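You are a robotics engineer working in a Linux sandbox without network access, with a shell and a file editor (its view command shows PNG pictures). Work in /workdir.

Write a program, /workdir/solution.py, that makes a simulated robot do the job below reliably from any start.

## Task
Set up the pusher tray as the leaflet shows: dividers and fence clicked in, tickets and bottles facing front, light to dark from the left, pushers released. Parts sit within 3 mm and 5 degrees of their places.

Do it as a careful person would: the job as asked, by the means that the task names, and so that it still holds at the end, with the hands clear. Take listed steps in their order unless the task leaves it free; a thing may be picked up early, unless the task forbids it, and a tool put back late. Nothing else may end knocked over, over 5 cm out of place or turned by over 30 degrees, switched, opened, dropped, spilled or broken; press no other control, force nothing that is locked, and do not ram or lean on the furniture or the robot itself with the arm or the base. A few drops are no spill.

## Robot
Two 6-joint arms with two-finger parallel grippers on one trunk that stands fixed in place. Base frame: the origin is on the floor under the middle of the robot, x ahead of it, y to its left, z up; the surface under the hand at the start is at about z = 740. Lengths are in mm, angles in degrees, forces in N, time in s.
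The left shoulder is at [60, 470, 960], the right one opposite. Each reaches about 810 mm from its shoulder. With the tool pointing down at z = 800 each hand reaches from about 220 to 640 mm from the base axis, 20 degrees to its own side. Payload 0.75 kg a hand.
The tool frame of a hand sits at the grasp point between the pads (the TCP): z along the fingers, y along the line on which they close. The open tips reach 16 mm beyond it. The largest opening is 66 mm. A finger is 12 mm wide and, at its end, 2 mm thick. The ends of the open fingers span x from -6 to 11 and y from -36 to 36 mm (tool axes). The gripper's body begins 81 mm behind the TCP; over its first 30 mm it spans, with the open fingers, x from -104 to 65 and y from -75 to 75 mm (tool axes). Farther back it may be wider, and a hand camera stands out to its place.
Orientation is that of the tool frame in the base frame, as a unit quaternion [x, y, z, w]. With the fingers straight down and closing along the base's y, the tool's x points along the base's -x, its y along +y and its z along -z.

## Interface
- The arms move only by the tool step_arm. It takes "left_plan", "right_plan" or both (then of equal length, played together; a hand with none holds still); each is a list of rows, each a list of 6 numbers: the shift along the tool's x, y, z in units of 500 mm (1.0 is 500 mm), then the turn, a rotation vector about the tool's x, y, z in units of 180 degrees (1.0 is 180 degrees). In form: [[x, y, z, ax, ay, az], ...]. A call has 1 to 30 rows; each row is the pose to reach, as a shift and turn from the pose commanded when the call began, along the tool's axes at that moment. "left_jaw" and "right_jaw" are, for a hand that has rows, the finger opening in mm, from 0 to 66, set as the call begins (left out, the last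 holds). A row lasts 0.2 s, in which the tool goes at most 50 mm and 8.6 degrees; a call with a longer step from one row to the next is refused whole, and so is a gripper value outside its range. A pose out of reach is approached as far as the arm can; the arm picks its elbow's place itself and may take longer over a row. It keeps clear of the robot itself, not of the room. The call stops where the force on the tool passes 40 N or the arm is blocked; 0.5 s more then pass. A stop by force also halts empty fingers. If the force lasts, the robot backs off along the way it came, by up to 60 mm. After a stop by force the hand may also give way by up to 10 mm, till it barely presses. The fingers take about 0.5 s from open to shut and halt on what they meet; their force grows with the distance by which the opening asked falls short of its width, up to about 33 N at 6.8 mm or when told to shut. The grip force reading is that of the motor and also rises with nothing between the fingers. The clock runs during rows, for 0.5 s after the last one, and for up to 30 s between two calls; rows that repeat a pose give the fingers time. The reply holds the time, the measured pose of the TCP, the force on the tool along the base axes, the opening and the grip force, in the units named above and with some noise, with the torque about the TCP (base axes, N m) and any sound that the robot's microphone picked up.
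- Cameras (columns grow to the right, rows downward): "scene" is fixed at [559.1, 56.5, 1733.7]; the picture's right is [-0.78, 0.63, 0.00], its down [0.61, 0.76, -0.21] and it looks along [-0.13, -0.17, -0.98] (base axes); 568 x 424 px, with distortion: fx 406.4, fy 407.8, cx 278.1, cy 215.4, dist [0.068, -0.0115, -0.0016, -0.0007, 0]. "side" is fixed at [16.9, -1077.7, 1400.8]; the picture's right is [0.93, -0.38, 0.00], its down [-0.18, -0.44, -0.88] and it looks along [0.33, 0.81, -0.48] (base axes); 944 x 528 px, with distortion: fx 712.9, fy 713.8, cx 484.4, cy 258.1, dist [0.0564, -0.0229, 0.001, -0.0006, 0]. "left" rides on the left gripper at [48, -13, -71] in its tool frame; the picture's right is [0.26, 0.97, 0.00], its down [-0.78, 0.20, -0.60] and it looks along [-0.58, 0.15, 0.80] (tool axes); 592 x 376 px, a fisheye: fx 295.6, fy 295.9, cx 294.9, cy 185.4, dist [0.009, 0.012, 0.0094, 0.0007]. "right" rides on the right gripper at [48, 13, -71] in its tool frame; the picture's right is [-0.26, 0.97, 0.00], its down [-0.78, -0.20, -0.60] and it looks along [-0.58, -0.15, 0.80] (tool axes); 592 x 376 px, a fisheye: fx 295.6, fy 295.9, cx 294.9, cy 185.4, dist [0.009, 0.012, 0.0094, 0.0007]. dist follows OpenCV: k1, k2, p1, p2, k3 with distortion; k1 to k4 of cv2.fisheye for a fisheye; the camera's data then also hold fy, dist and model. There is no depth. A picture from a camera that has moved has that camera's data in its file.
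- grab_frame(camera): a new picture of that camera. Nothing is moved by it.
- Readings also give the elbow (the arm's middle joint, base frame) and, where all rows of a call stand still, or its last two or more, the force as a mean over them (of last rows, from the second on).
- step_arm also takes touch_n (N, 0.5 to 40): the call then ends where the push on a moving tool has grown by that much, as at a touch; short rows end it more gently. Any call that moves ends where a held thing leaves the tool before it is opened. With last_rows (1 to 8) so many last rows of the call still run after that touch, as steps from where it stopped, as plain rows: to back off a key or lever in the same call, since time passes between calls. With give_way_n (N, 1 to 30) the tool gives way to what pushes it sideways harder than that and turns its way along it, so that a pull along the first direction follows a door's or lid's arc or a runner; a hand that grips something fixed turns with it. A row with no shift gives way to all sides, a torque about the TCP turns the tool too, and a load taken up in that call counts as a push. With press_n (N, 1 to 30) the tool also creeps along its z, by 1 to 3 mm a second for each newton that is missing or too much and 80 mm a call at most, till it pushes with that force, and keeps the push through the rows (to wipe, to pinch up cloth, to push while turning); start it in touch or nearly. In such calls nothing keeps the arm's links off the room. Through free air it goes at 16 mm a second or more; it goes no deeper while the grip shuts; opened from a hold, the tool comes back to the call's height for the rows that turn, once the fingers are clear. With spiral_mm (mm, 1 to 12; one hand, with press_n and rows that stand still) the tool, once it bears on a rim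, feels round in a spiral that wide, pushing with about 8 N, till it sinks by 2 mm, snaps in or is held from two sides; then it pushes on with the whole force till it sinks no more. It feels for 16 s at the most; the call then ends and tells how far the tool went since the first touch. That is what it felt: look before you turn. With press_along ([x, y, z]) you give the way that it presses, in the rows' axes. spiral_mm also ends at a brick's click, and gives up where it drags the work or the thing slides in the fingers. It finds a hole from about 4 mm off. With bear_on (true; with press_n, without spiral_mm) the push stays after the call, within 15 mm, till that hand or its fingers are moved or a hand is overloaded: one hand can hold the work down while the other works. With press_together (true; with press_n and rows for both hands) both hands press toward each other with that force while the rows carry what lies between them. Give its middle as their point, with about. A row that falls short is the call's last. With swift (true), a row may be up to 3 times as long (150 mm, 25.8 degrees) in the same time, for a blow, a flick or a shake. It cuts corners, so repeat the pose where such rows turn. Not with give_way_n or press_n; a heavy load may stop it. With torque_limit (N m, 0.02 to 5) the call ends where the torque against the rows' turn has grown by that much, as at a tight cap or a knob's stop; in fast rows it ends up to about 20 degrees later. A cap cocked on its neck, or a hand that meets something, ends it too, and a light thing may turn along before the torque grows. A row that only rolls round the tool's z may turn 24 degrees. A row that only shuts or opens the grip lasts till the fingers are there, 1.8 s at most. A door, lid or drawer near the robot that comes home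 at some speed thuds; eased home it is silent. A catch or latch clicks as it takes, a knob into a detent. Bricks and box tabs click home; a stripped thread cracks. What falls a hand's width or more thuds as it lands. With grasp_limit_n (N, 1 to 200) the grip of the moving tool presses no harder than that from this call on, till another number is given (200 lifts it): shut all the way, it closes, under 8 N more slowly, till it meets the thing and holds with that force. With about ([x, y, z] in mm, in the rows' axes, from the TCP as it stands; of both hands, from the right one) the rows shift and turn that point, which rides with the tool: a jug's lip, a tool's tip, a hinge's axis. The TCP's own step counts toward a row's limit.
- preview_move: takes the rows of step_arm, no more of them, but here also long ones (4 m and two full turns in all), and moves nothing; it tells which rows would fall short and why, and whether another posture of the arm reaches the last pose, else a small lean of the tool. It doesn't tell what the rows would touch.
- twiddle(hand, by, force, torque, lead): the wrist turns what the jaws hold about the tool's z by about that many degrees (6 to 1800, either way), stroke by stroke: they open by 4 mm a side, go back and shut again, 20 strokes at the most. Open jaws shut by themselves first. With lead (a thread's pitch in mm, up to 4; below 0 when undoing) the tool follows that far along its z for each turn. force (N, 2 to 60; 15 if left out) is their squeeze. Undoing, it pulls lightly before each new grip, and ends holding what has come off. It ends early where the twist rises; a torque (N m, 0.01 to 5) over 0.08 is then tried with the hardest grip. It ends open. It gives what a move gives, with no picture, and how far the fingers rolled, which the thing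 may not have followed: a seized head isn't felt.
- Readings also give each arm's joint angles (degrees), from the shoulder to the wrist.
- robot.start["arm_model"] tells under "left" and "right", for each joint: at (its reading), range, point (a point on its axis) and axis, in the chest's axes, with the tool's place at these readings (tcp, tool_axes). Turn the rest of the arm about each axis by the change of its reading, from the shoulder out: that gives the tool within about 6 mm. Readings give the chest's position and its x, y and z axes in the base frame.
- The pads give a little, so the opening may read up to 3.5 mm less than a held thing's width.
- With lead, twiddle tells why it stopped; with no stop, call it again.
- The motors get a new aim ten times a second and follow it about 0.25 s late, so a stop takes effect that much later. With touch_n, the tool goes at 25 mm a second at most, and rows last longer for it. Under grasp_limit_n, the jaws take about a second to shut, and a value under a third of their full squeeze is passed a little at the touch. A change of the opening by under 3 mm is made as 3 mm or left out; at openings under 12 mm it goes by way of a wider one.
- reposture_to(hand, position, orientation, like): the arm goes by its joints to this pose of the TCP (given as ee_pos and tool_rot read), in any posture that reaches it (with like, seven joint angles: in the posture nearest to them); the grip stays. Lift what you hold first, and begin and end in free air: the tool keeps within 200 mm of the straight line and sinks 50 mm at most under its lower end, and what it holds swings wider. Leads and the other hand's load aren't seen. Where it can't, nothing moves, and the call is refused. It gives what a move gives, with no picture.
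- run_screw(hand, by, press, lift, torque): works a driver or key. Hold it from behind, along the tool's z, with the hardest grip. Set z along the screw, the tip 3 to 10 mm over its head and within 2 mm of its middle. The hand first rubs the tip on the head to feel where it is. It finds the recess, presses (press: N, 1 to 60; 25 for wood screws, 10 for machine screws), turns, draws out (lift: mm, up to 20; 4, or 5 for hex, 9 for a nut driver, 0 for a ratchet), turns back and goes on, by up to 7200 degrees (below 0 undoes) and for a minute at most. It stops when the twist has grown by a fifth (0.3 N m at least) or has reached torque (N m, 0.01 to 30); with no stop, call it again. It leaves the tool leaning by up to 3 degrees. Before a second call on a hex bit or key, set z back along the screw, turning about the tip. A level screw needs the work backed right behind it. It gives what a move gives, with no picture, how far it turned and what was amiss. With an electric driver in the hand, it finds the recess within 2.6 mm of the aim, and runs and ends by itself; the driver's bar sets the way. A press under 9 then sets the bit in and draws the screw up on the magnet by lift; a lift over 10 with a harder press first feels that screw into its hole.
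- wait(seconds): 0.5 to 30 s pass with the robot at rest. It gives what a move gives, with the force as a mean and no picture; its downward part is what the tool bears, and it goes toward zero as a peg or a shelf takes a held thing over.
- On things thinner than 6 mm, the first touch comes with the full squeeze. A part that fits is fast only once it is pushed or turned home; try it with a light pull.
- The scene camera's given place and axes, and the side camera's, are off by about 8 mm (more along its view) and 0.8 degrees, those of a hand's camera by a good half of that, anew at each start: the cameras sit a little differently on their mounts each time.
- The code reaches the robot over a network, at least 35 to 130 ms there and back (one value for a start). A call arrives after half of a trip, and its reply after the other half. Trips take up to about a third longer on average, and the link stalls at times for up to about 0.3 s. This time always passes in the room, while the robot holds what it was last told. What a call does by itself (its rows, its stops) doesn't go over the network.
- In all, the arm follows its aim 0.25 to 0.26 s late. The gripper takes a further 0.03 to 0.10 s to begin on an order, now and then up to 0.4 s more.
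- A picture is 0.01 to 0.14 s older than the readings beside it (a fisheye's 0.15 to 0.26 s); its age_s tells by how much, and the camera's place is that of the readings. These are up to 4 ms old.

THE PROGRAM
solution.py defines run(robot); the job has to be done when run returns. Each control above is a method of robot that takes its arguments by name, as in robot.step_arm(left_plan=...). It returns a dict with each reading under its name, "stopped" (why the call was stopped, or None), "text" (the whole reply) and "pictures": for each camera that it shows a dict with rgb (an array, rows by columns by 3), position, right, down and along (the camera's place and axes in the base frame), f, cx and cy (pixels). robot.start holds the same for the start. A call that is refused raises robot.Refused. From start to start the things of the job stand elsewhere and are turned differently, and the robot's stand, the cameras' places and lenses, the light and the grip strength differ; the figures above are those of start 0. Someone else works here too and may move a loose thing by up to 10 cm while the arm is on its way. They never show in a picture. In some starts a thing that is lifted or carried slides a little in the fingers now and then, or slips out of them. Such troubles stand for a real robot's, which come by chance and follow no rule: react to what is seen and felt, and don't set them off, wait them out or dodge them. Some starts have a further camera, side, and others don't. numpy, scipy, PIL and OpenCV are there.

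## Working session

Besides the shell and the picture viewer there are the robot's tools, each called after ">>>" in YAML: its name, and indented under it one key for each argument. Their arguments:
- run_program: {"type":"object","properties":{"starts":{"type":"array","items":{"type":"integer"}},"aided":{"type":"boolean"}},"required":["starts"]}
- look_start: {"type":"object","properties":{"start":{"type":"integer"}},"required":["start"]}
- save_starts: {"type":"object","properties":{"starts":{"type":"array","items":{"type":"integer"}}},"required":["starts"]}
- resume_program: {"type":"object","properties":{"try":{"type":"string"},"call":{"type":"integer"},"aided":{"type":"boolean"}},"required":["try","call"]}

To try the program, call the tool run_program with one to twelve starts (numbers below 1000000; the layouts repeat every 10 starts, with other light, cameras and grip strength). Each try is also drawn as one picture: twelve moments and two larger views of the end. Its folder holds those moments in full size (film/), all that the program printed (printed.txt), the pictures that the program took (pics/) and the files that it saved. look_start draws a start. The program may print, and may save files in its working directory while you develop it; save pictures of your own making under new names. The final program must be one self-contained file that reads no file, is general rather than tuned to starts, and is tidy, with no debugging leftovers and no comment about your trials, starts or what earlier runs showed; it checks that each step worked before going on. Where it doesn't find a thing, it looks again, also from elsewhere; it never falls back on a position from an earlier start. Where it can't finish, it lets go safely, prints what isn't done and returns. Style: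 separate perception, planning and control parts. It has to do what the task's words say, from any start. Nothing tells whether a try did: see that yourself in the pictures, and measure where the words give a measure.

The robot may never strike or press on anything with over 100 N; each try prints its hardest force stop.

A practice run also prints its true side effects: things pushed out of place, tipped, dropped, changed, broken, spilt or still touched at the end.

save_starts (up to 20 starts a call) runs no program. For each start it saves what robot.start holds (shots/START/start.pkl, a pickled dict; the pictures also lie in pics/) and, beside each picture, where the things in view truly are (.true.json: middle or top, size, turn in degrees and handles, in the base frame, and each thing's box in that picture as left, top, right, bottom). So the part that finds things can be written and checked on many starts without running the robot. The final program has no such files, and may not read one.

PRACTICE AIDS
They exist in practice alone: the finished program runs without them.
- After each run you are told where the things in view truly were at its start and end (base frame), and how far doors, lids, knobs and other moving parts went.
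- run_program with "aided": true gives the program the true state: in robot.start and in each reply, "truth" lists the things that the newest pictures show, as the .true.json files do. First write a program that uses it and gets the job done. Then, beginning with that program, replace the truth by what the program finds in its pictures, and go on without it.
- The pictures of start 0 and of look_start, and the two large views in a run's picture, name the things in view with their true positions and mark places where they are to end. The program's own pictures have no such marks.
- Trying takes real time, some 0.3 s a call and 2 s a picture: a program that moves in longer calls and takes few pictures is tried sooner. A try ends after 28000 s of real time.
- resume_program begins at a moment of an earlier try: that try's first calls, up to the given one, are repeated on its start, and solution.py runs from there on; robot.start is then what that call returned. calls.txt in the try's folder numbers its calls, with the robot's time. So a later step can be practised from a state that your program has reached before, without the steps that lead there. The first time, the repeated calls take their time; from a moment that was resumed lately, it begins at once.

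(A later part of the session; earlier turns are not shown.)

>>> run_program:
  starts: [0]
  aided: true

```text
start 0: the program ran to its end; ended at 29 s after 36 calls; force stops 1, the hardest at 40 N; side effects: none; picture: runs/002_start0/film.png
truly, at the start (base frame, mm): pusher tray middle [392.0, -78.0, 749.0], turned -89.0 degrees; ivory price ticket middle [304.0, 185.0, 766.0], turned -102.0 degrees; flat ivory foundation bottle middle [321.0, -238.0, 787.0], turned -72.0 degrees; flat ivory foundation bottle middle [421.0, -391.0, 787.0], turned -77.0 degrees; flat ivory foundation bottle middle [468.0, -303.0, 787.0], turned -112.0 degrees; tan price ticket middle [290.0, 117.0, 766.0], turned -102.0 degrees; flat tan foundation bottle middle [316.0, -303.0, 787.0], turned -100.0 degrees; flat tan foundation bottle middle [377.0, -241.0, 787.0], turned -86.0 degrees; flat tan foundation bottle middle [591.0, -313.0, 787.0], turned -78.0 degrees; cocoa price ticket middle [319.0, 254.0, 766.0], turned -102.0 degrees; flat cocoa foundation bottle middle [332.0, -377.0, 787.0], turned -74.0 degrees; flat cocoa foundation bottle middle [380.0, -310.0, 787.0], turned -77.0 degrees; flat cocoa foundation bottle middle [554.0, -189.0, 787.0], turned -91.0 degrees; lane divider middle [514.0, 277.0, 759.0], turned -67.0 degrees; lane divider middle [507.0, 207.0, 759.0], turned -84.0 degrees; lane divider middle [492.0, 149.0, 759.0], turned -95.0 degrees
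truly, at the end (base frame, mm): pusher tray middle [392.0, -78.0, 749.0], turned -89.0 degrees; ivory price ticket middle [304.0, 185.0, 766.0], turned -102.0 degrees; flat ivory foundation bottle middle [321.0, -238.0, 787.0], turned -72.0 degrees; flat ivory foundation bottle middle [421.0, -391.0, 787.0], turned -77.0 degrees; flat ivory foundation bottle middle [468.0, -303.0, 787.0], turned -112.0 degrees; tan price ticket middle [290.0, 117.0, 766.0], turned -102.0 degrees; flat tan foundation bottle middle [316.0, -303.0, 787.0], turned -100.0 degrees; flat tan foundation bottle middle [377.0, -241.0, 787.0], turned -86.0 degrees; flat tan foundation bottle middle [591.0, -313.0, 787.0], turned -78.0 degrees; cocoa price ticket middle [319.0, 254.0, 766.0], turned -102.0 degrees; flat cocoa foundation bottle middle [332.0, -377.0, 787.0], turned -74.0 degrees; flat cocoa foundation bottle middle [380.0, -310.0, 787.0], turned -77.0 degrees; flat cocoa foundation bottle middle [554.0, -189.0, 787.0], turned -91.0 degrees; lane divider middle [514.0, 277.0, 759.0], turned -67.0 degrees; lane divider middle [507.0, 207.0, 759.0], turned -84.0 degrees; lane divider middle [492.0, 149.0, 759.0], turned -95.0 degrees

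right cmd [400. -78. 900.] err [-0.7 -2.5  1.2] [-0.6  0.1  0.2] None [-8.3, -10.0, -0.5] [49.1, 36.3, 0.0, 66.3, -0.3, 77.9, 48.9]
right cmd [380. -78. 850.] err [-0.8  0.2  0.2] [-0.5 -0.3 -0.1] None [-11.2, -10.8, 0.3] [45.5, 47.8, 0.0, 57.5, 13.7, 89.1, 43.7]
right cmd [440. -78. 850.] err [-15.8  -1.9  -4.3] [-1.2 -2.5 -0.4] None [-4.6, -3.4, 1.7] [40.7, 71.1, 0.0, 14.8, 18.8, 115.1, 46.3]
right cmd [330. -78. 820.] err [-15.3  -6.9  -8.8] [-1.  -2.5  0. ] None [-4.0, -6.2, -0.3] [57.7, 32.8, 0.0, 91.6, -3.2, 55.2, 59.4]
right cmd [480. -78. 830.] err [-19.7  -3.7   0.4] [-0.7 -3.1 -0.2] None [-7.0, -6.7, 1.5] [40.4, 70.7, 0.0, 15.8, 10.8, 106.7, 42.7]
right cmd [540.   0. 900.] err [-51.8 -42.8 -30.4] [ 0.2 16.4  0.3] None [-0.5, -2.2, 1.8] [45.7, 68.4, 0.0, 11.3, -2.3, 97.8, 45.0]
right cmd [580. -20. 930.] err [-79.9 -29.3 -54.9] [ 0.5 19.8 -0.2] None [1.3, 2.3, 2.7] [44.8, 68.9, 0.0, 9.3, -3.4, 97.8, 44.6]
right cmd [600. -20. 960.] err [-97.2 -26.7 -53.6] [ 2.6 17.7  0.1] None [4.1, 3.7, 17.2] [44.8, 66.0, 0.0, 9.1, -3.4, 97.9, 44.5]
right cmd [580. -20. 860.] err [-78.  -26.4  71.7] [ 3.8 16.5  0.4] stopped in row 2 (right hand): the force on the tool passed its limit at 40 N (the readings are from after the stop); the commanded pose is now the measured one [-1.4, -0.2, -5.3] [44.9, 63.5, 0.0, 9.5, -3.3, 98.3, 44.5]
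right cmd [ 400. -300. 1000.] err [  73.4  214.4 -104.8] [-6.5  4.2 -0.1] stopped in row 2 (right hand): the arm was blocked; the commanded pose is now the measured one [-5.6, -5.2, -0.6] [43.6, 65.4, 0.0, 12.7, -2.0, 109.6, 43.2]
left cmd [540. 130. 900.] err [-6.9 -3.8 -4.7] [-0.1  1.  -0.2] None [-10.9, 8.3, -2.1] [40.1, 40.6, 0.0, 62.0, -13.4, 63.3, 44.3]
left cmd [590. 130. 930.] err [-3.1 -4.8 -4.7] [ 0.2  0.9 -0.2] None [-14.6, 11.0, -1.7] [37.7, 48.2, 0.0, 43.4, -15.4, 69.7, 40.5]
left cmd [610. 130. 980.] err [ -5.8  -5.2 -14.3] [-0.1  0.4 -0.5] None [-6.4, 4.9, 0.9] [36.8, 58.3, 0.0, 16.2, -14.3, 85.4, 35.0]
left cmd [580. 130. 860.] err [ -7.3  -1.  -28. ] [ 1.   1.7 -0.1] None [13.1, -10.2, -2.5] [38.4, 49.9, 0.0, 58.0, -18.2, 55.3, 46.3]
left cmd [480. 200. 850.] err [ -9.7  -4.6 -21.4] [0.3 1.1 0. ] None [9.9, -7.3, -3.0] [33.6, 37.3, 0.0, 79.3, 0.5, 64.5, 33.3]
left cmd [350. 200. 850.] err [ -6.7  -3.3 -17. ] [ 0.2  0.7 -0.1] None [6.3, -6.2, -3.3] [43.8, 20.7, 0.0, 107.9, 0.5, 52.2, 43.3]
left cmd [280. 185. 850.] err [ -6.5  -2.7 -17.3] [0.3 0.5 0. ] None [5.6, -5.9, -3.1] [53.3, 15.5, 0.0, 116.6, 0.3, 48.5, 53.0]
```

```bash
cd /workdir && ls runs/002_start0 runs/002_start0/* | head -80; head -60 runs/002_start0/printed.txt | cut -c1-900; cat runs/002_start0/calls.txt | head
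```

```text
runs/002_start0/calls.txt
runs/002_start0/film.png
runs/002_start0/printed.txt
runs/002_start0/solution.py

runs/002_start0:
calls.txt
film
film.png
pics
printed.txt
solution.py

runs/002_start0/film:
00_0s.png
01_2s.png
02_2s.png
03_7s.png
04_7s.png
05_12s.png
06_12s.png
07_19s.png
08_19s.png
09_25s.png
10_25s.png
11_29s.png

runs/002_start0/pics:
000_left.json
000_left.png
000_right.json
000_right.png
000_scene.json
000_scene.png
000_side.json
000_side.png
002_scene.json
002_scene.png
004_right.json
004_right.png
006_right.json
006_right.png
009_right.json
009_right.png
011_right.json
011_right.png
013_right.json
013_right.png
016_right.json
016_right.png
018_right.json
018_right.png
020_right.json
020_right.png
022_right.json
022_right.png
024_right.json
024_right.png
027_left.json
027_left.png
029_left.json
029_left.png
031_left.json
031_left.png
033_left.json
033_left.png
036_left.json
036_left.png
038_left.json
038_left.png
040_left.json
040_left.png
left cmd [ 330.  200. 1000.] err [-0.4 -2.6 -2. ] [ 0.1  0.3 -0.1] None [5.0, -6.5, 2.2] [45.2, 5.8, 0.0, 94.7, 0.2, 79.8, 45.0]
time_s: 1.8
left_ee_pos: [329.6, 197.4, 998.0]
left_tool_rot: [0.001, 1.0, 0.001, -0.003]
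left_wrist_force: [5.0, -6.5, 2.2]
left_mean force: [5.59, -6.23, 1.01]
left_torque: [0.15, 0.03, 0.07]
left_gripper_width: 66.0
left_finger_force: 0.1
left_joint angles: [45.2, 5.8, 0.0, 94.7, 0.2, 79.8, 45.0]
left_elbow: [123.1, 406.1, 1252.1]
right_ee_pos: [342.7, -239.8, 1075.2]
right_tool_rot: [-0.002, 1.0, -0.008, -0.008]
right_wrist_force: [-1.8, -1.9, -1.5]
right_mean force: [-1.41, -1.56, -1.5]
right_torque: [0.11, 0.0, 0.03]
right_gripper_width: 66.0
right_finger_force: 0.1
right_joint angles: [39.2, 2.0, 0.0, 84.8, -0.1, 94.6, 39.0]
right_elbow: [113.9, -426.1, 1257.9]
left joints allow a turn about the tool's z of: [220.0, -130.0]
chest position: [-0.1, 0.2, 960.0]
chest axes: [[1.0, 0.0, 0.0], [0.0, 1.0, 0.0], [0.0, 0.0, 1.0]]
{'stopped': None, 'time_s': 1.8, 'left_ee_pos': [329.6, 197.4, 998.0], 'left_tool_rot': [0.001, 1.0, 0.001, -0.003], 'left_wrist_force': [5.0, -6.5, 2.2], 'left_mean force': [5.59, -6.23, 1.01], 'left_torque': [0.15, 0.03, 0.07], 'left_gripper_width': 66.0, 'left_finger_force': 0.1, 'left_joint angles': [45.2, 5.8, 0.0, 94.7, 0.2, 79.8, 45.0], 'left_elbow': [123.1, 406.1, 1252.1], 'right_ee_pos': [342.7, -239.8, 1075.2], 'right_tool_rot': [-0.002, 1.0, -0.008, -0.008], 'right_wrist_force': [-1.8, -1.9, -1.5], 'right_mean force': [-1.41, -1.56, -1.5], 'right_torque': [0.11, 0.0, 0.03], 'right_gripper_width': 66.0, 'right_finger_force': 0.1, 'right_joint angles': [39.2, 2.0, 0.0, 84.8, -0.1, 94.6, 39.0], 'right_elbow': [113.9, -426.1, 1257.9], "left joints allow a turn about the tool's z of": [220.0, -130.0], 'chest position': [-0.1, 0.2, 960.0], 'chest axes': [[1.0, 0.0, 0.0], [0.0, 1.0, 
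[]
taken
['stopped', 'text', 'taken', 'truth', 'pictures']
right cmd [400. -78. 900.] err [-0.7 -2.5  1.2] [-0.6  0.1  0.2] None [-8.3, -10.0, -0.5] [49.1, 36.3, 0.0, 66.3, -0.3, 77.9, 48.9]
right cmd [380. -78. 850.] err [-0.8  0.2  0.2] [-0.5 -0.3 -0.1] None [-11.2, -10.8, 0.3] [45.5, 47.8, 0.0, 57.5, 13.7, 89.1, 43.7]
right cmd [440. -78. 850.] err [-15.8  -1.9  -4.3] [-1.2 -2.5 -0.4] None [-4.6, -3.4, 1.7] [40.7, 71.1, 0.0, 14.8, 18.8, 115.1, 46.3]
right cmd [330. -78. 820.] err [-15.3  -6.9  -8.8] [-1.  -2.5  0. ] None [-4.0, -6.2, -0.3] [57.7, 32.8, 0.0, 91.6, -3.2, 55.2, 59.4]
right cmd [480. -78. 830.] err [-19.7  -3.7   0.4] [-0.7 -3.1 -0.2] None [-7.0, -6.7, 1.5] [40.4, 70.7, 0.0, 15.8, 10.8, 106.7, 42.7]
right cmd [540.   0. 900.] err [-51.8 -42.8 -30.4] [ 0.2 16.4  0.3] None [-0.5, -2.2, 1.8] [45.7, 68.4, 0.0, 11.3, -2.3, 97.8, 45.0]
right cmd [580. -20. 930.] err [-79.9 -29.3 -54.9] [ 0.5 19.8 -0.2] None [1.3, 2.3, 2.7] [44.8, 68.9, 0.0, 9.3, -3.4, 97.8, 44.6]
right cmd [600. -20. 960.] err [-97.2 -26.7 -53.6] [ 2.6 17.7  0.1] None [4.1, 3.7, 17.2] [44.8, 66.0, 0.0, 9.1, -3.4, 97.9, 44.5]
right cmd [580. -20. 860.] err [-78.  -26.4  71.7] [ 3.8 16.5  0.4] stopped in row 2 (right hand): the force on the tool passed its limit at 40 N (the readings are from after the stop); the commanded pose is now the measured one [-1.4, -0.2, -5.3] [44.9, 63.5, 0.0, 9.5, -3.3, 98.3, 44.5]
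right cmd [ 400. -300. 1000.] err [  73.4  214.4 -104.8] [-6.5  4.2 -0.1] stopped in row 2 (right hand): the arm was blocked; the commanded pose is now the measured one [-5.6, -5.2, -0.6] [43.6, 65.4, 0.0, 12.7, -2.0, 109.6, 43.2]
left cmd [540. 130. 900.] err [-6.9 -3.8 -4.7] [-0.1  1.  -0.2] None [-10.9, 8.3, -2.1] [40.1, 40.6, 0.0, 62.0, -13.4, 63.3, 44.3]
left cmd [590. 130. 930.] err [-3.1 -4.8 -4.7] [ 0.2  0.9 -0.2] None [-14.6, 11.0, -1.7] [37.7, 48.2, 0.0, 43.4, -15.4, 69.7, 40.5]
left cmd [610. 130. 980.] err [ -5.8  -5.2 -14.3] [-0.1  0.4 -0.5] None [-6.4, 4.9, 0.9] [36.8, 58.3, 0.0, 16.2, -14.3, 85.4, 35.0]
left cmd [580. 130. 860.] err [ -7.3  -1.  -28. ] [ 1.   1.7 -0.1] None [13.1, -10.2, -2.5] [38.4, 49.9, 0.0, 58.0, -18.2, 55.3, 46.3]
left cmd [480. 200. 850.] err [ -9.7  -4.6 -21.4] [0.3 1.1 0. ] None [9.9, -7.3, -3.0] [33.6, 37.3, 0.0, 79.3, 0.5, 64.5, 33.3]
left cmd [350. 200. 850.] err [ -6.7  -3.3 -17. ] [ 0.2  0.7 -0.1] None [6.3, -6.2, -3.3] [43.8, 20.7, 0.0, 107.9, 0.5, 52.2, 43.3]
left cmd [280. 185. 850.] err [ -6.5  -2.7 -17.3] [0.3 0.5 0. ] None [5.6, -5.9, -3.1] [53.3, 15.5, 0.0, 116.6, 0.3, 48.5, 53.0]
1 1.8 s step_arm
2 1.8 s grab_frame
3 4.2 s step_arm
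4 4.3 s grab_frame
5 5.8 s step_arm
6 5.9 s grab_frame
7 6.9 s step_arm
8 7.0 s grab_frame
9 9.1 s step_arm
10 9.1 s grab_frame
```

View /workdir/runs/002_start0/film.png

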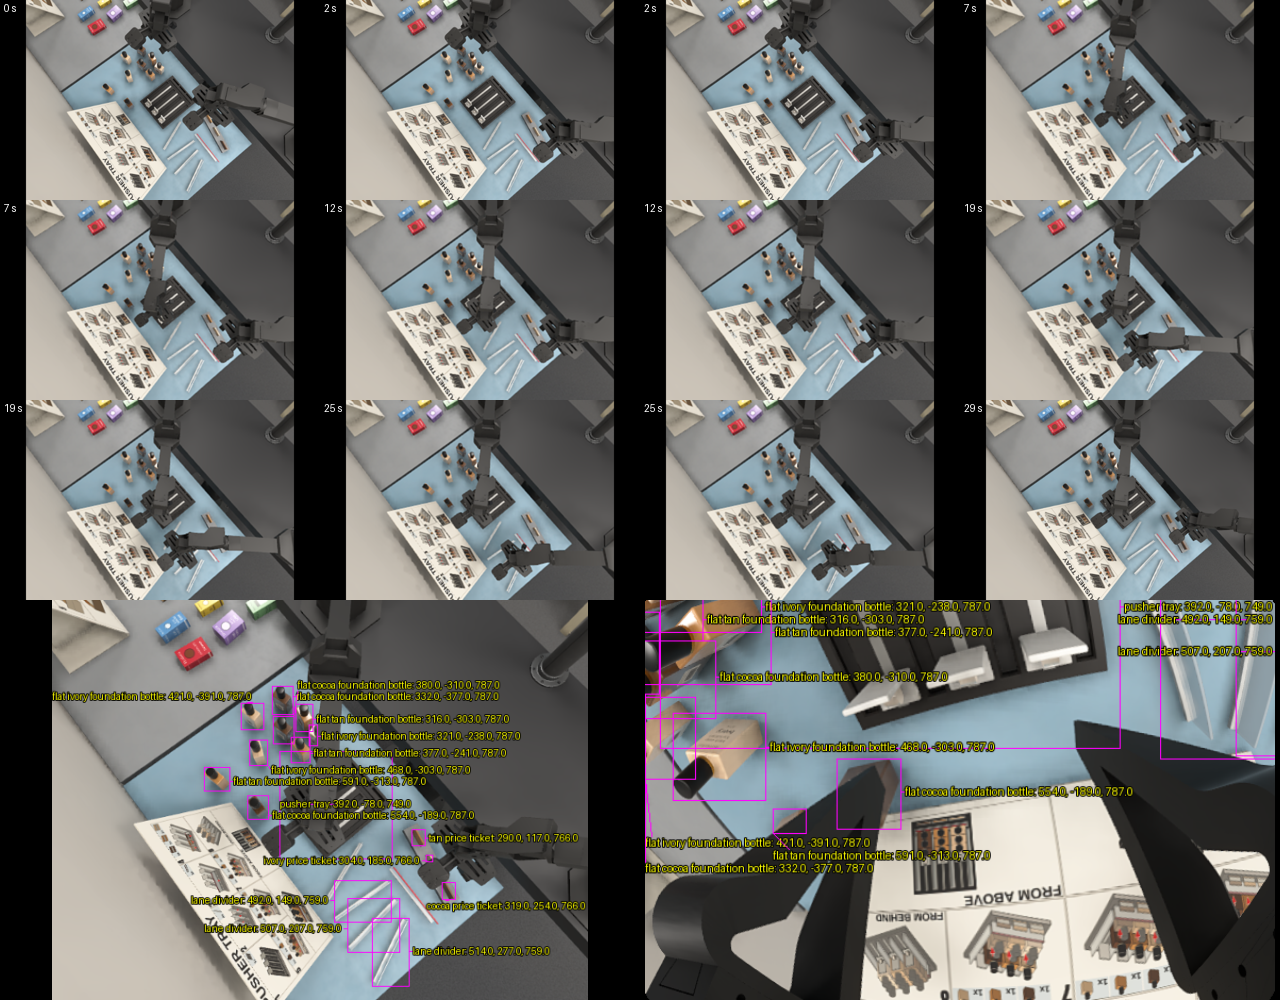

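```bash
cd /workdir && cat > mont.py <<'E'
import sys,cv2,numpy as np
def mont(ims,cols):
    h=max(i.shape[0] for i in ims); w=max(i.shape[1] for i in ims)
    rows=(len(ims)+cols-1)//cols
    o=np.zeros((rows*h,cols*w,3),np.uint8)
    for k,i in enumerate(ims):
        o[k//cols*h:k//cols*h+i.shape[0],k%cols*w:k%cols*w+i.shape[1]]=i
    return o
def load(f,sc=1,lab=True):
    i=cv2.imread(f)
    if f.endswith(('_left.png','_right.png')): i=i[::-1,::-1].copy()
    i=cv2.resize(i,None,fx=sc,fy=sc,interpolation=cv2.INTER_CUBIC if sc>1 else cv2.INTER_AREA)
    if lab: cv2.putText(i,f.split('/')[-1][:-4],(3,14),0,0.5,(0,255,255),1)
    return i
if __name__=='__main__':
    out=sys.argv[1];cols=int(sys.argv[2]);sc=float(sys.argv[3])
    cv2.imwrite(out,mont([load(f,sc) for f in sys.argv[4:]],cols))
E
P=runs/002_start0/pics; python3 mont.py v/a.png 2 1.5 $P/{004,006,011,013}_right.png; python3 mont.py v/b.png 2 1.5 $P/{027,029,031,033}_left.png;  python3 mont.py v/c.png 2 1.5 $P/{036,038,040}_left.png $P/020_right.png
```

```text
(no output)
```

View /workdir/v/a.png

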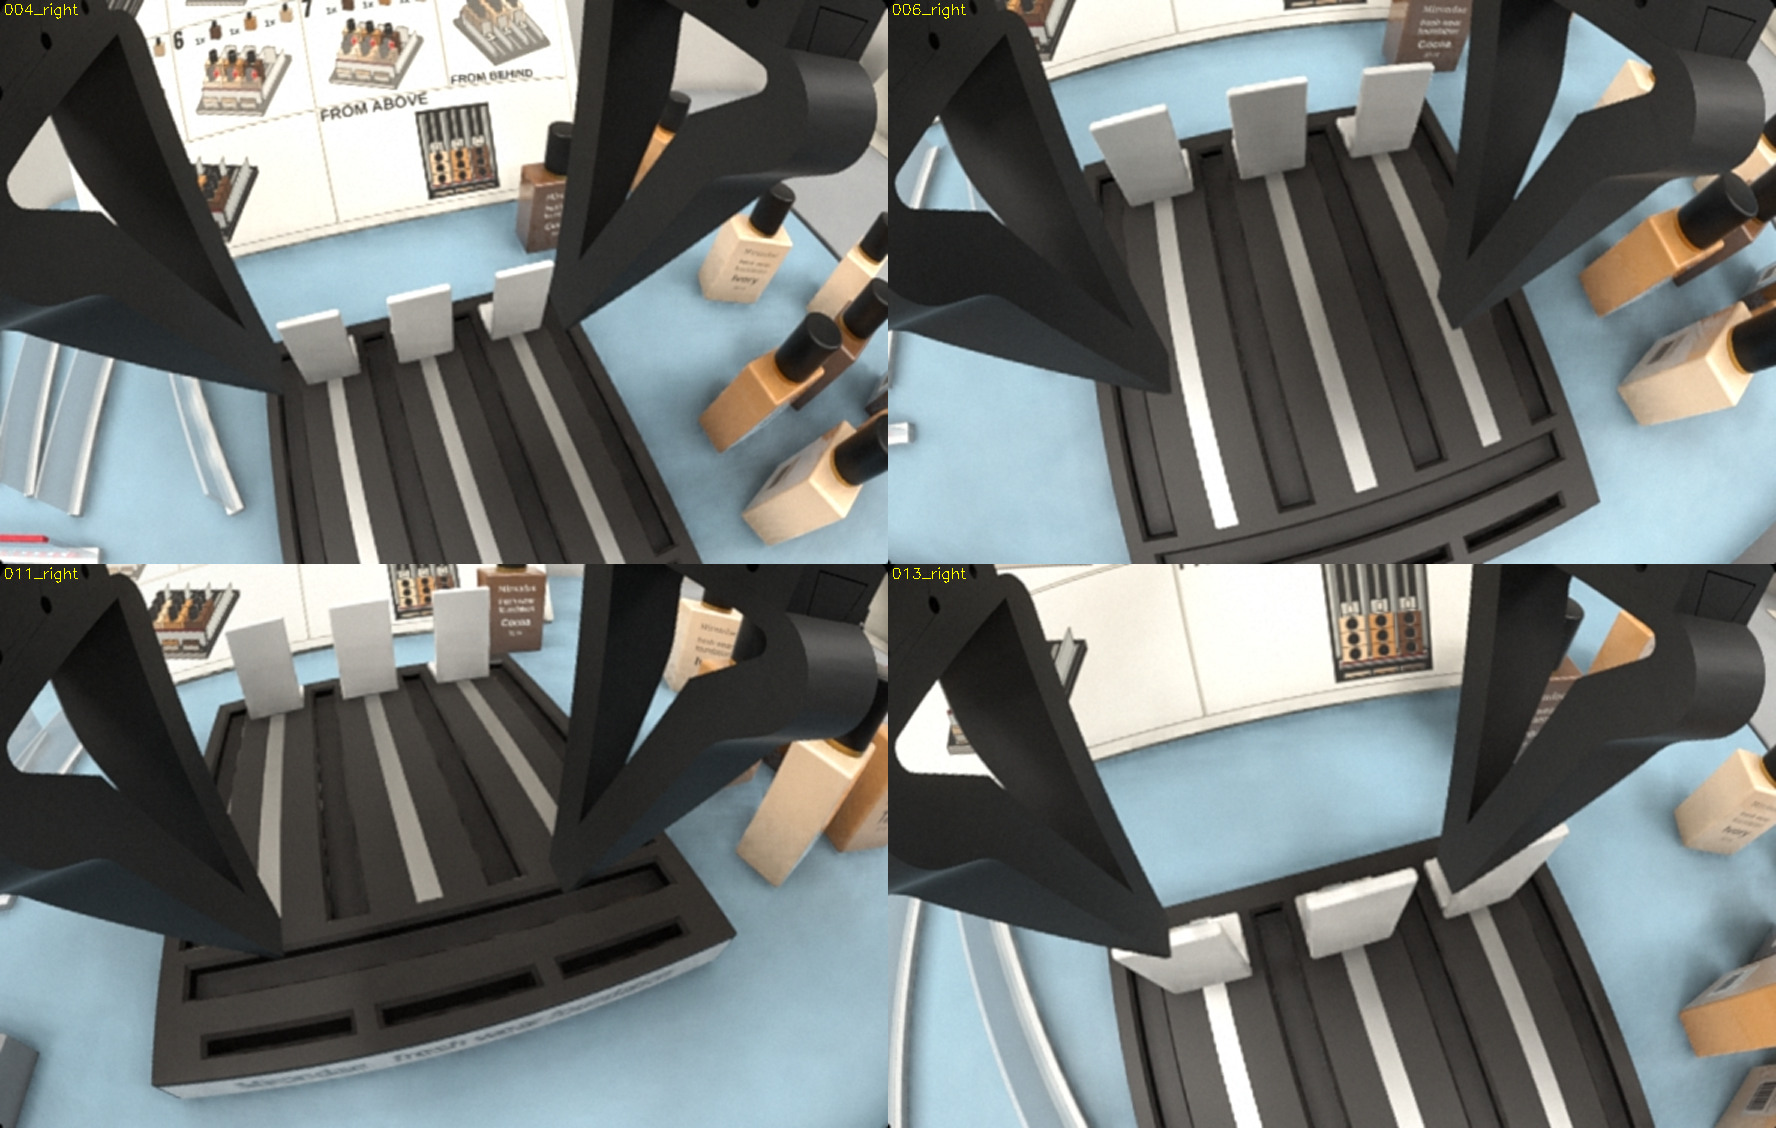

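View /workdir/v/b.png

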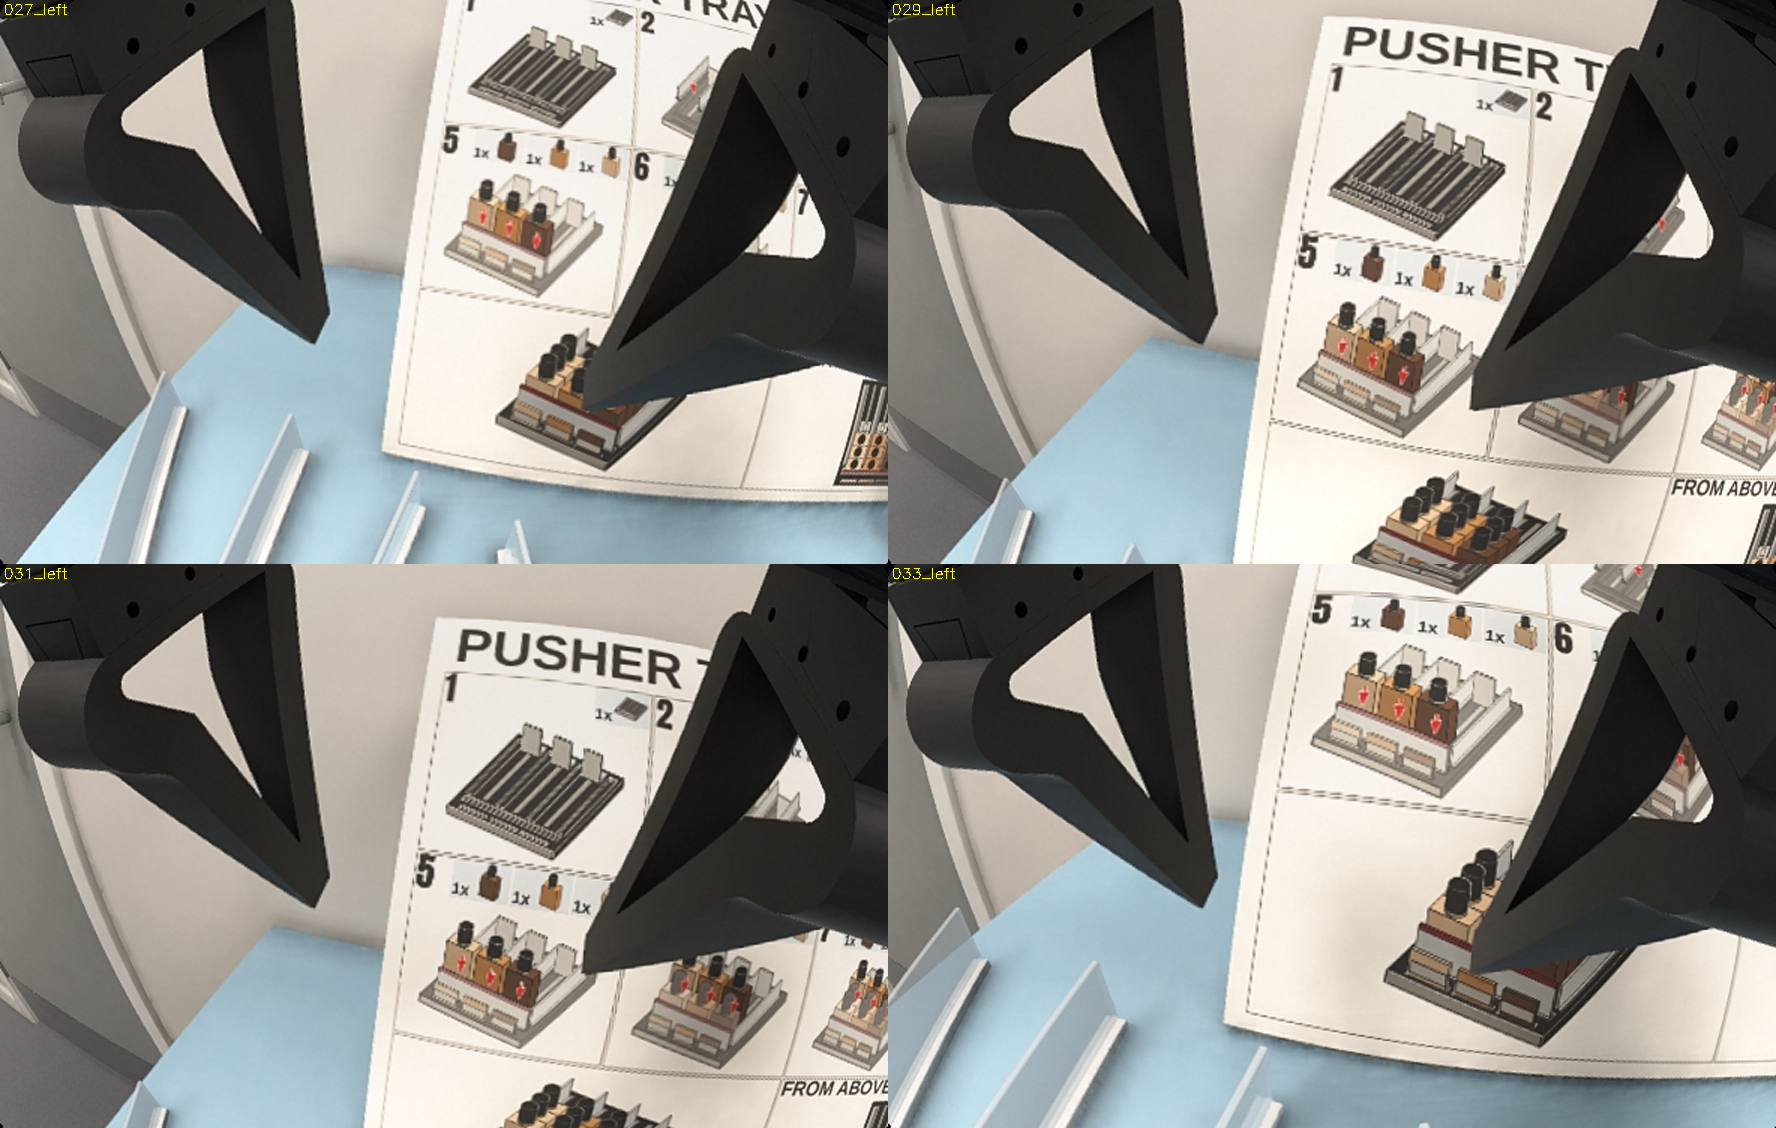

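View /workdir/v/c.png

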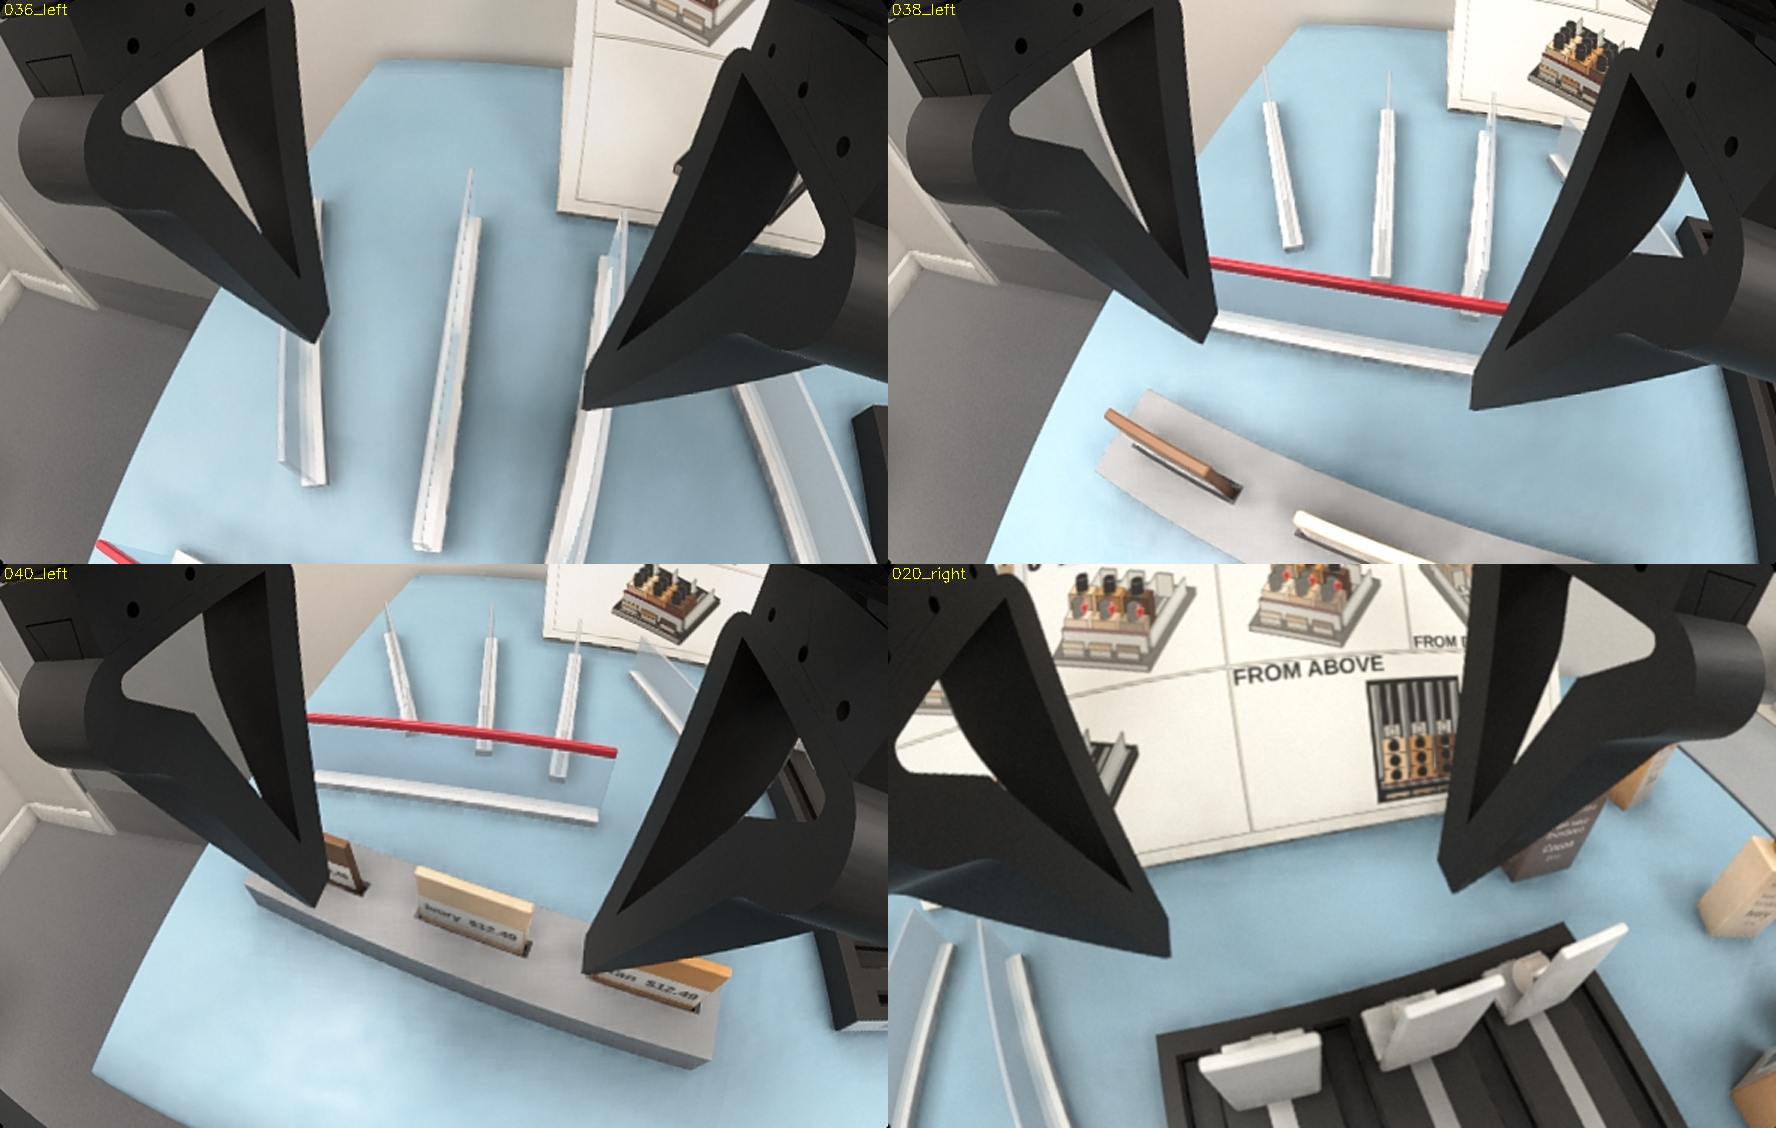

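```bash
cd /workdir && python3 - <<'E'
import json,glob,pickle,numpy as np
for s in range(10):
    T={}
    for f in glob.glob(f'/workdir/shots/{s}/pics/*.true.json')+glob.glob(f'/workdir/shots/{s+10}/pics/*.true.json'):
        for t in json.load(open(f))['things']:
            T[(t['name'],tuple(t['centre']))]=t
    f=lambda w:[(int(t['centre'][0]),int(t['centre'][1]),int(t['yaw'])) for k,t in sorted(T.items()) if w in k[0]]
    print(s,'tray',f('tray'),'div',f('divider'),'tick',f('ticket'),'fence',f('fence'),len(T))
    b=np.array(f('bottle'));print('    bottles',b.min(0),b.max(0), 'mindist',min(np.linalg.norm(b[i,:2]-b[j,:2]) for i in range(len(b)) for j in range(i)).round())
for s in range(20):
    st=pickle.load(open(f'/workdir/shots/{s}/start.pkl','rb'))
    print(s,[(c,p['rgb'].shape[:2],p['f']) for c,p in st['pictures'].items()],st['pictures']['scene']['position'],st['pictures']['side']['position'])
E
```

```text
0 tray [(392, -78, -89)] div [(492, 149, -95), (507, 207, -84), (514, 277, -67)] tick [(319, 254, -102), (304, 185, -102), (290, 117, -102)] fence [] 16
    bottles [ 316 -391 -112] [ 591 -189  -72] mindist 56.0
1 tray [(400, -94, -91)] div [(542, 259, -88), (547, 145, -92), (597, 192, -96)] tick [(274, 194, -89), (275, 124, -89), (276, 54, -89)] fence [] 16
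    bottles [ 270 -396 -122] [ 518 -229  -79] mindist 58.0
2 tray [(441, -39, -89)] div [(496, 140, -86), (516, 264, -77), (560, 188, -93)] tick [(281, 192, -88), (284, 122, -88), (287, 52, -88)] fence [] 16
    bottles [ 281 -403 -115] [ 597 -189  -59] mindist 64.0
3 tray [(394, -65, -100)] div [(427, 309, -89), (494, 154, -89), (504, 236, -99)] tick [(305, 257, -102), (291, 188, -102), (276, 120, -102)] fence [] 16
    bottles [ 281 -378  -96] [ 585 -225  -76] mindist 52.0
4 tray [(384, -68, -79)] div [(522, 138, -87), (552, 285, -101), (569, 211, -73)] tick [(321, 262, -107), (301, 195, -107), (280, 129, -107)] fence [] 16
    bottles [ 289 -413 -110] [ 541 -238  -68] mindist 62.0
5 tray [(406, -64, -82)] div [(540, 149, -89), (542, 199, -91), (561, 278, -67)] tick [(324, 232, -97), (316, 162, -97), (308, 93, -97)] fence [] 16
    bottles [ 276 -412 -121] [ 494 -213  -59] mindist 54.0
6 tray [(372, -61, -99)] div [(468, 149, -87), (545, 205, -90), (594, 273, -67)] tick [(257, 287, -89), (258, 217, -89), (259, 147, -89)] fence [] 16
    bottles [ 277 -415 -129] [ 574 -220  -63] mindist 79.0
7 tray [(469, -83, -98)] div [(504, 61, -80), (564, 285, -69), (573, 223, -95)] tick [(328, 280, -80), (340, 211, -80), (352, 142, -80)] fence [] 16
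    bottles [ 301 -401  -93] [ 564 -232  -56] mindist 56.0
8 tray [(447, -39, -95)] div [(476, 145, -95), (480, 287, -86), (537, 236, -80), (537, 237, -80)] tick [(290, 263, -83), (298, 194, -83), (307, 124, -83), (307, 125, -83)] fence [] 19
    bottles [ 282 -410  -97] [ 549 -195  -66] mindist 1.0
9 tray [(397, -43, -89)] div [(495, 308, -97), (505, 155, -90), (571, 232, -63)] tick [(318, 243, -104), (301, 175, -104), (283, 107, -104)] fence [] 16
    bottles [ 293 -408 -115] [ 569 -186  -73] mindist 64.0
0 [('scene', (424, 568), 406.4), ('right', (376, 592), 295.6), ('left', (376, 592), 295.6), ('side', (528, 944), 712.9)] [ 559.1   56.5 1733.7] [   16.9 -1077.7  1400.8]
1 [('scene', (424, 568), 545.4), ('right', (376, 592), 295.6), ('left', (376, 592), 295.6), ('side', (528, 944), 712.9)] [ 418.    52.1 2120.3] [ 124.9 -862.3 1079.7]
2 [('scene', (424, 568), 562.8), ('right', (376, 592), 295.6), ('left', (376, 592), 295.6), ('side', (528, 944), 712.9)] [ 198.8  -76.3 1723.5] [ 216.7  710.  1115.5]
3 [('scene', (424, 568), 412.0), ('right', (376, 592), 295.6), ('left', (376, 592), 295.6), ('side', (528, 944), 712.9)] [ 497.4   16.6 1782. ] [  83.1 -836.6 1125.6]
4 [('scene', (424, 568), 375.1), ('right', (376, 592), 295.6), ('left', (376, 592), 295.6), ('side', (528, 944), 712.9)] [ 364.9   95.8 1781.8] [ 195.9 -906.6 1056.4]
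5 [('scene', (424, 568), 377.8), ('right', (376, 592), 295.6), ('left', (376, 592), 295.6), ('side', (528, 944), 689.5)] [ 411.6  177.7 1741.6] [ 156.4 -823.1 1217.1]
6 [('scene', (424, 568), 422.7), ('right', (376, 592), 295.6), ('left', (376, 592), 295.6), ('side', (528, 944), 690.4)] [ 598.9   36.5 1766.6] [ -78.3 -743.3 1200.4]
7 [('scene', (424, 568), 375.4), ('right', (376, 592), 295.6), ('left', (376, 592), 295.6), ('side', (528, 944), 625.1)] [ 435.5   22.1 1763.6] [ 173.8  713.3 1153.3]
8 [('scene', (424, 568), 524.4), ('right', (376, 592), 295.6), ('left', (376, 592), 295.6), ('side', (528, 944), 650.2)] [ 136.7 -254.8 1702.1] [  78.2  681.7 1129.5]
9 [('scene', (424, 568), 562.8), ('right', (376, 592), 295.6), ('left', (376, 592), 295.6), ('side', (528, 944), 668.2)] [ 531.8   30.6 2121.7] [ 140.4  721.  1185.3]
10 [('scene', (424, 568), 445.5), ('right', (376, 592), 295.6), ('left', (376, 592), 295.6), ('side', (528, 944), 712.9)] [ 660.2   65.  1702.7] [ 167.3 -845.  1089.7]
11 [('scene', (424, 568), 519.0), ('right', (376, 592), 295.6), ('left', (376, 592), 295.6), ('side', (528, 944), 712.9)] [ 461.9   97.7 2113.5] [  47.2 -777.6 1239.5]
12 [('scene', (424, 568), 493.1), ('right', (376, 592), 295.6), ('left', (376, 592), 295.6), ('side', (528, 944), 686.3)] [ 594.9 -144.2 1729.7] [ 176.   703.6 1093.3]
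13 [('scene', (424, 568), 562.8), ('right', (376, 592), 295.6), ('left', (376, 592), 295.6), ('side', (528, 944), 712.9)] [ 482.7   -5.1 2137.4] [  98.6 -858.  1045.9]
14 [('scene', (424, 568), 422.0), ('right', (376, 592), 295.6), ('left', (376, 592), 295.6), ('side', (528, 944), 712.9)] [ 617.7   19.3 1763.2] [ -228.  -1041.2  1325.7]
15 [('scene', (424, 568), 375.4), ('right', (376, 592), 295.6), ('left', (376, 592), 295.6), ('side', (528, 944), 712.9)] [ 478.4  142.4 1747.7] [ 105.7 -820.6 1173.4]
16 [('scene', (424, 568), 501.8), ('right', (376, 592), 295.6), ('left', (376, 592), 295.6), ('side', (528, 944), 689.1)] [ 463.8  -90.5 1793.6] [ 199.9  762.1 1118.9]
17 [('scene', (424, 568), 443.1), ('right', (376, 592), 295.6), ('left', (376, 592), 295.6), ('side', (528, 944), 656.8)] [ 226.9   72.2 1730.6] [  65.9  678.1 1115.8]
18 [('scene', (424, 568), 562.8), ('right', (376, 592), 295.6), ('left', (376, 592), 295.6), ('side', (528, 944), 712.9)] [ 610.7  137.1 2083.3] [ -214.1 -1010.2  1315.7]
19 [('scene', (424, 568), 550.6), ('right', (376, 592), 295.6), ('left', (376, 592), 295.6), ('side', (528, 944), 638.4)] [ 453.7  272.8 2085.5] [  11.8 -758.4 1231.4]
```

```bash
cd /workdir && mkdir -p dev && cat > dev/base.py <<'E'
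import numpy as np, pickle, cv2, time
from scipy.spatial.transform import Rotation as Rot
np.set_printoptions(precision=2,suppress=True,linewidth=200)
DOWN=np.diag([-1.,1,-1])
def Rz(a): return Rot.from_euler('z',a,degrees=True).as_matrix()
def Ry(a): return Rot.from_euler('y',a,degrees=True).as_matrix()
def Rx(a): return Rot.from_euler('x',a,degrees=True).as_matrix()
def rv(R): return Rot.from_matrix(R).as_rotvec(degrees=True)
def ex(w): return Rot.from_rotvec(w,degrees=True).as_matrix()
SH={'left':np.array([60,470,960.]),'right':np.array([60,-470,960.])}
def stretch(h,p,R): return np.linalg.norm(np.array(p)-200*R[:,2]-SH[h])
LOG=[]
class Arm:
    def __init__(s,robot,h):
        s.r=robot;s.h=h;s.o=robot.start
        s.p=np.array(robot.start[h+'_ee_pos']);s.R=Rot.from_quat(robot.start[h+'_tool_rot']).as_matrix()
    def meas(s):
        return np.array(s.o[s.h+'_ee_pos']),Rot.from_quat(s.o[s.h+'_tool_rot']).as_matrix()
    def go(s,p,R=None,v=35,hold=2,jaw=None,quiet=False,**k):
        if R is None: R=s.R
        if stretch(s.h,p,R)>596: print('SKIP',p,stretch(s.h,p,R)); return None
        d=s.R.T@(np.array(p)-s.p); w=rv(s.R.T@R)
        n=int(max(1,np.ceil(np.linalg.norm(d)/v),np.ceil(np.linalg.norm(w)/7)))
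        rows=[list(np.r_[d/500,w/180]*(i+1)/n) for i in range(n)]
        rows+= [rows[-1]]*hold
        if jaw is not None: k[s.h+'_jaw']=jaw
        o=s.r.step_arm(**{s.h+'_plan':rows},**k); s.o=o
        s.p=np.array(p,float);s.R=R
        mp,m=s.meas()
        if not quiet: print(s.h,'cmd',np.round(s.p,1),'err',np.round(mp-s.p,1),np.round(rv(m@R.T),1),o['stopped'],o[s.h+'_wrist_force'],o[s.h+'_gripper_width'])
        if o['stopped'] and 'measured one' in o['stopped']: s.p,s.R=mp,m
        LOG.append(('move',s.h,s.p.copy(),s.R.copy(),{a:b for a,b in o.items() if a!='pictures'}))
        return o
    def look(s,tag='',cam=None):
        g=s.r.grab_frame(camera=cam or s.h)
        LOG.append(('pic',cam or s.h,tag,g['pictures'][cam or s.h],{a:b for a,b in s.o.items() if a!='pictures'},g.get('truth')))
        return g['pictures'][cam or s.h]
def save(robot):
    pickle.dump((robot.start,LOG),open('log.pkl','wb'))
E
cat dev/base.py - > solution.py <<'E'
def run(robot):
    L=Arm(robot,'left');R=Arm(robot,'right')
    L.go([300,330,1000],DOWN)
    for p,Q in [([560,-100,900],Ry(-30)@DOWN),([620,-130,880],Ry(-30)@DOWN),([650,-130,900],Rz(15)@Ry(-30)@DOWN),([640,-90,910],Rz(35)@Ry(-35)@DOWN),([560,-100,900],Ry(-30)@DOWN),
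       ([470,-130,880],Rz(90)@DOWN),([490,-130,840],Rz(90)@DOWN),([490,-130,880],Rz(90)@DOWN),([480,-130,860],Rz(180)@DOWN),([470,-110,840],Rz(180)@Ry(-10)@DOWN),([470,-130,880],Rz(90)@DOWN),([400,-200,920],DOWN),([330,-330,1000],DOWN)]:
        if R.go(p,Q): R.go(p,Q,quiet=True); R.look()
    for p,Q in [([560,100,930],Ry(-35)@DOWN),([630,80,940],Rz(-20)@Ry(-40)@DOWN),([640,60,950],Rz(-35)@Ry(-45)@DOWN),([560,100,930],Ry(-35)@DOWN)]:
        if L.go(p,Q): L.go(p,Q,quiet=True); L.look()
    save(robot)
E
```

```text
(no output)
```

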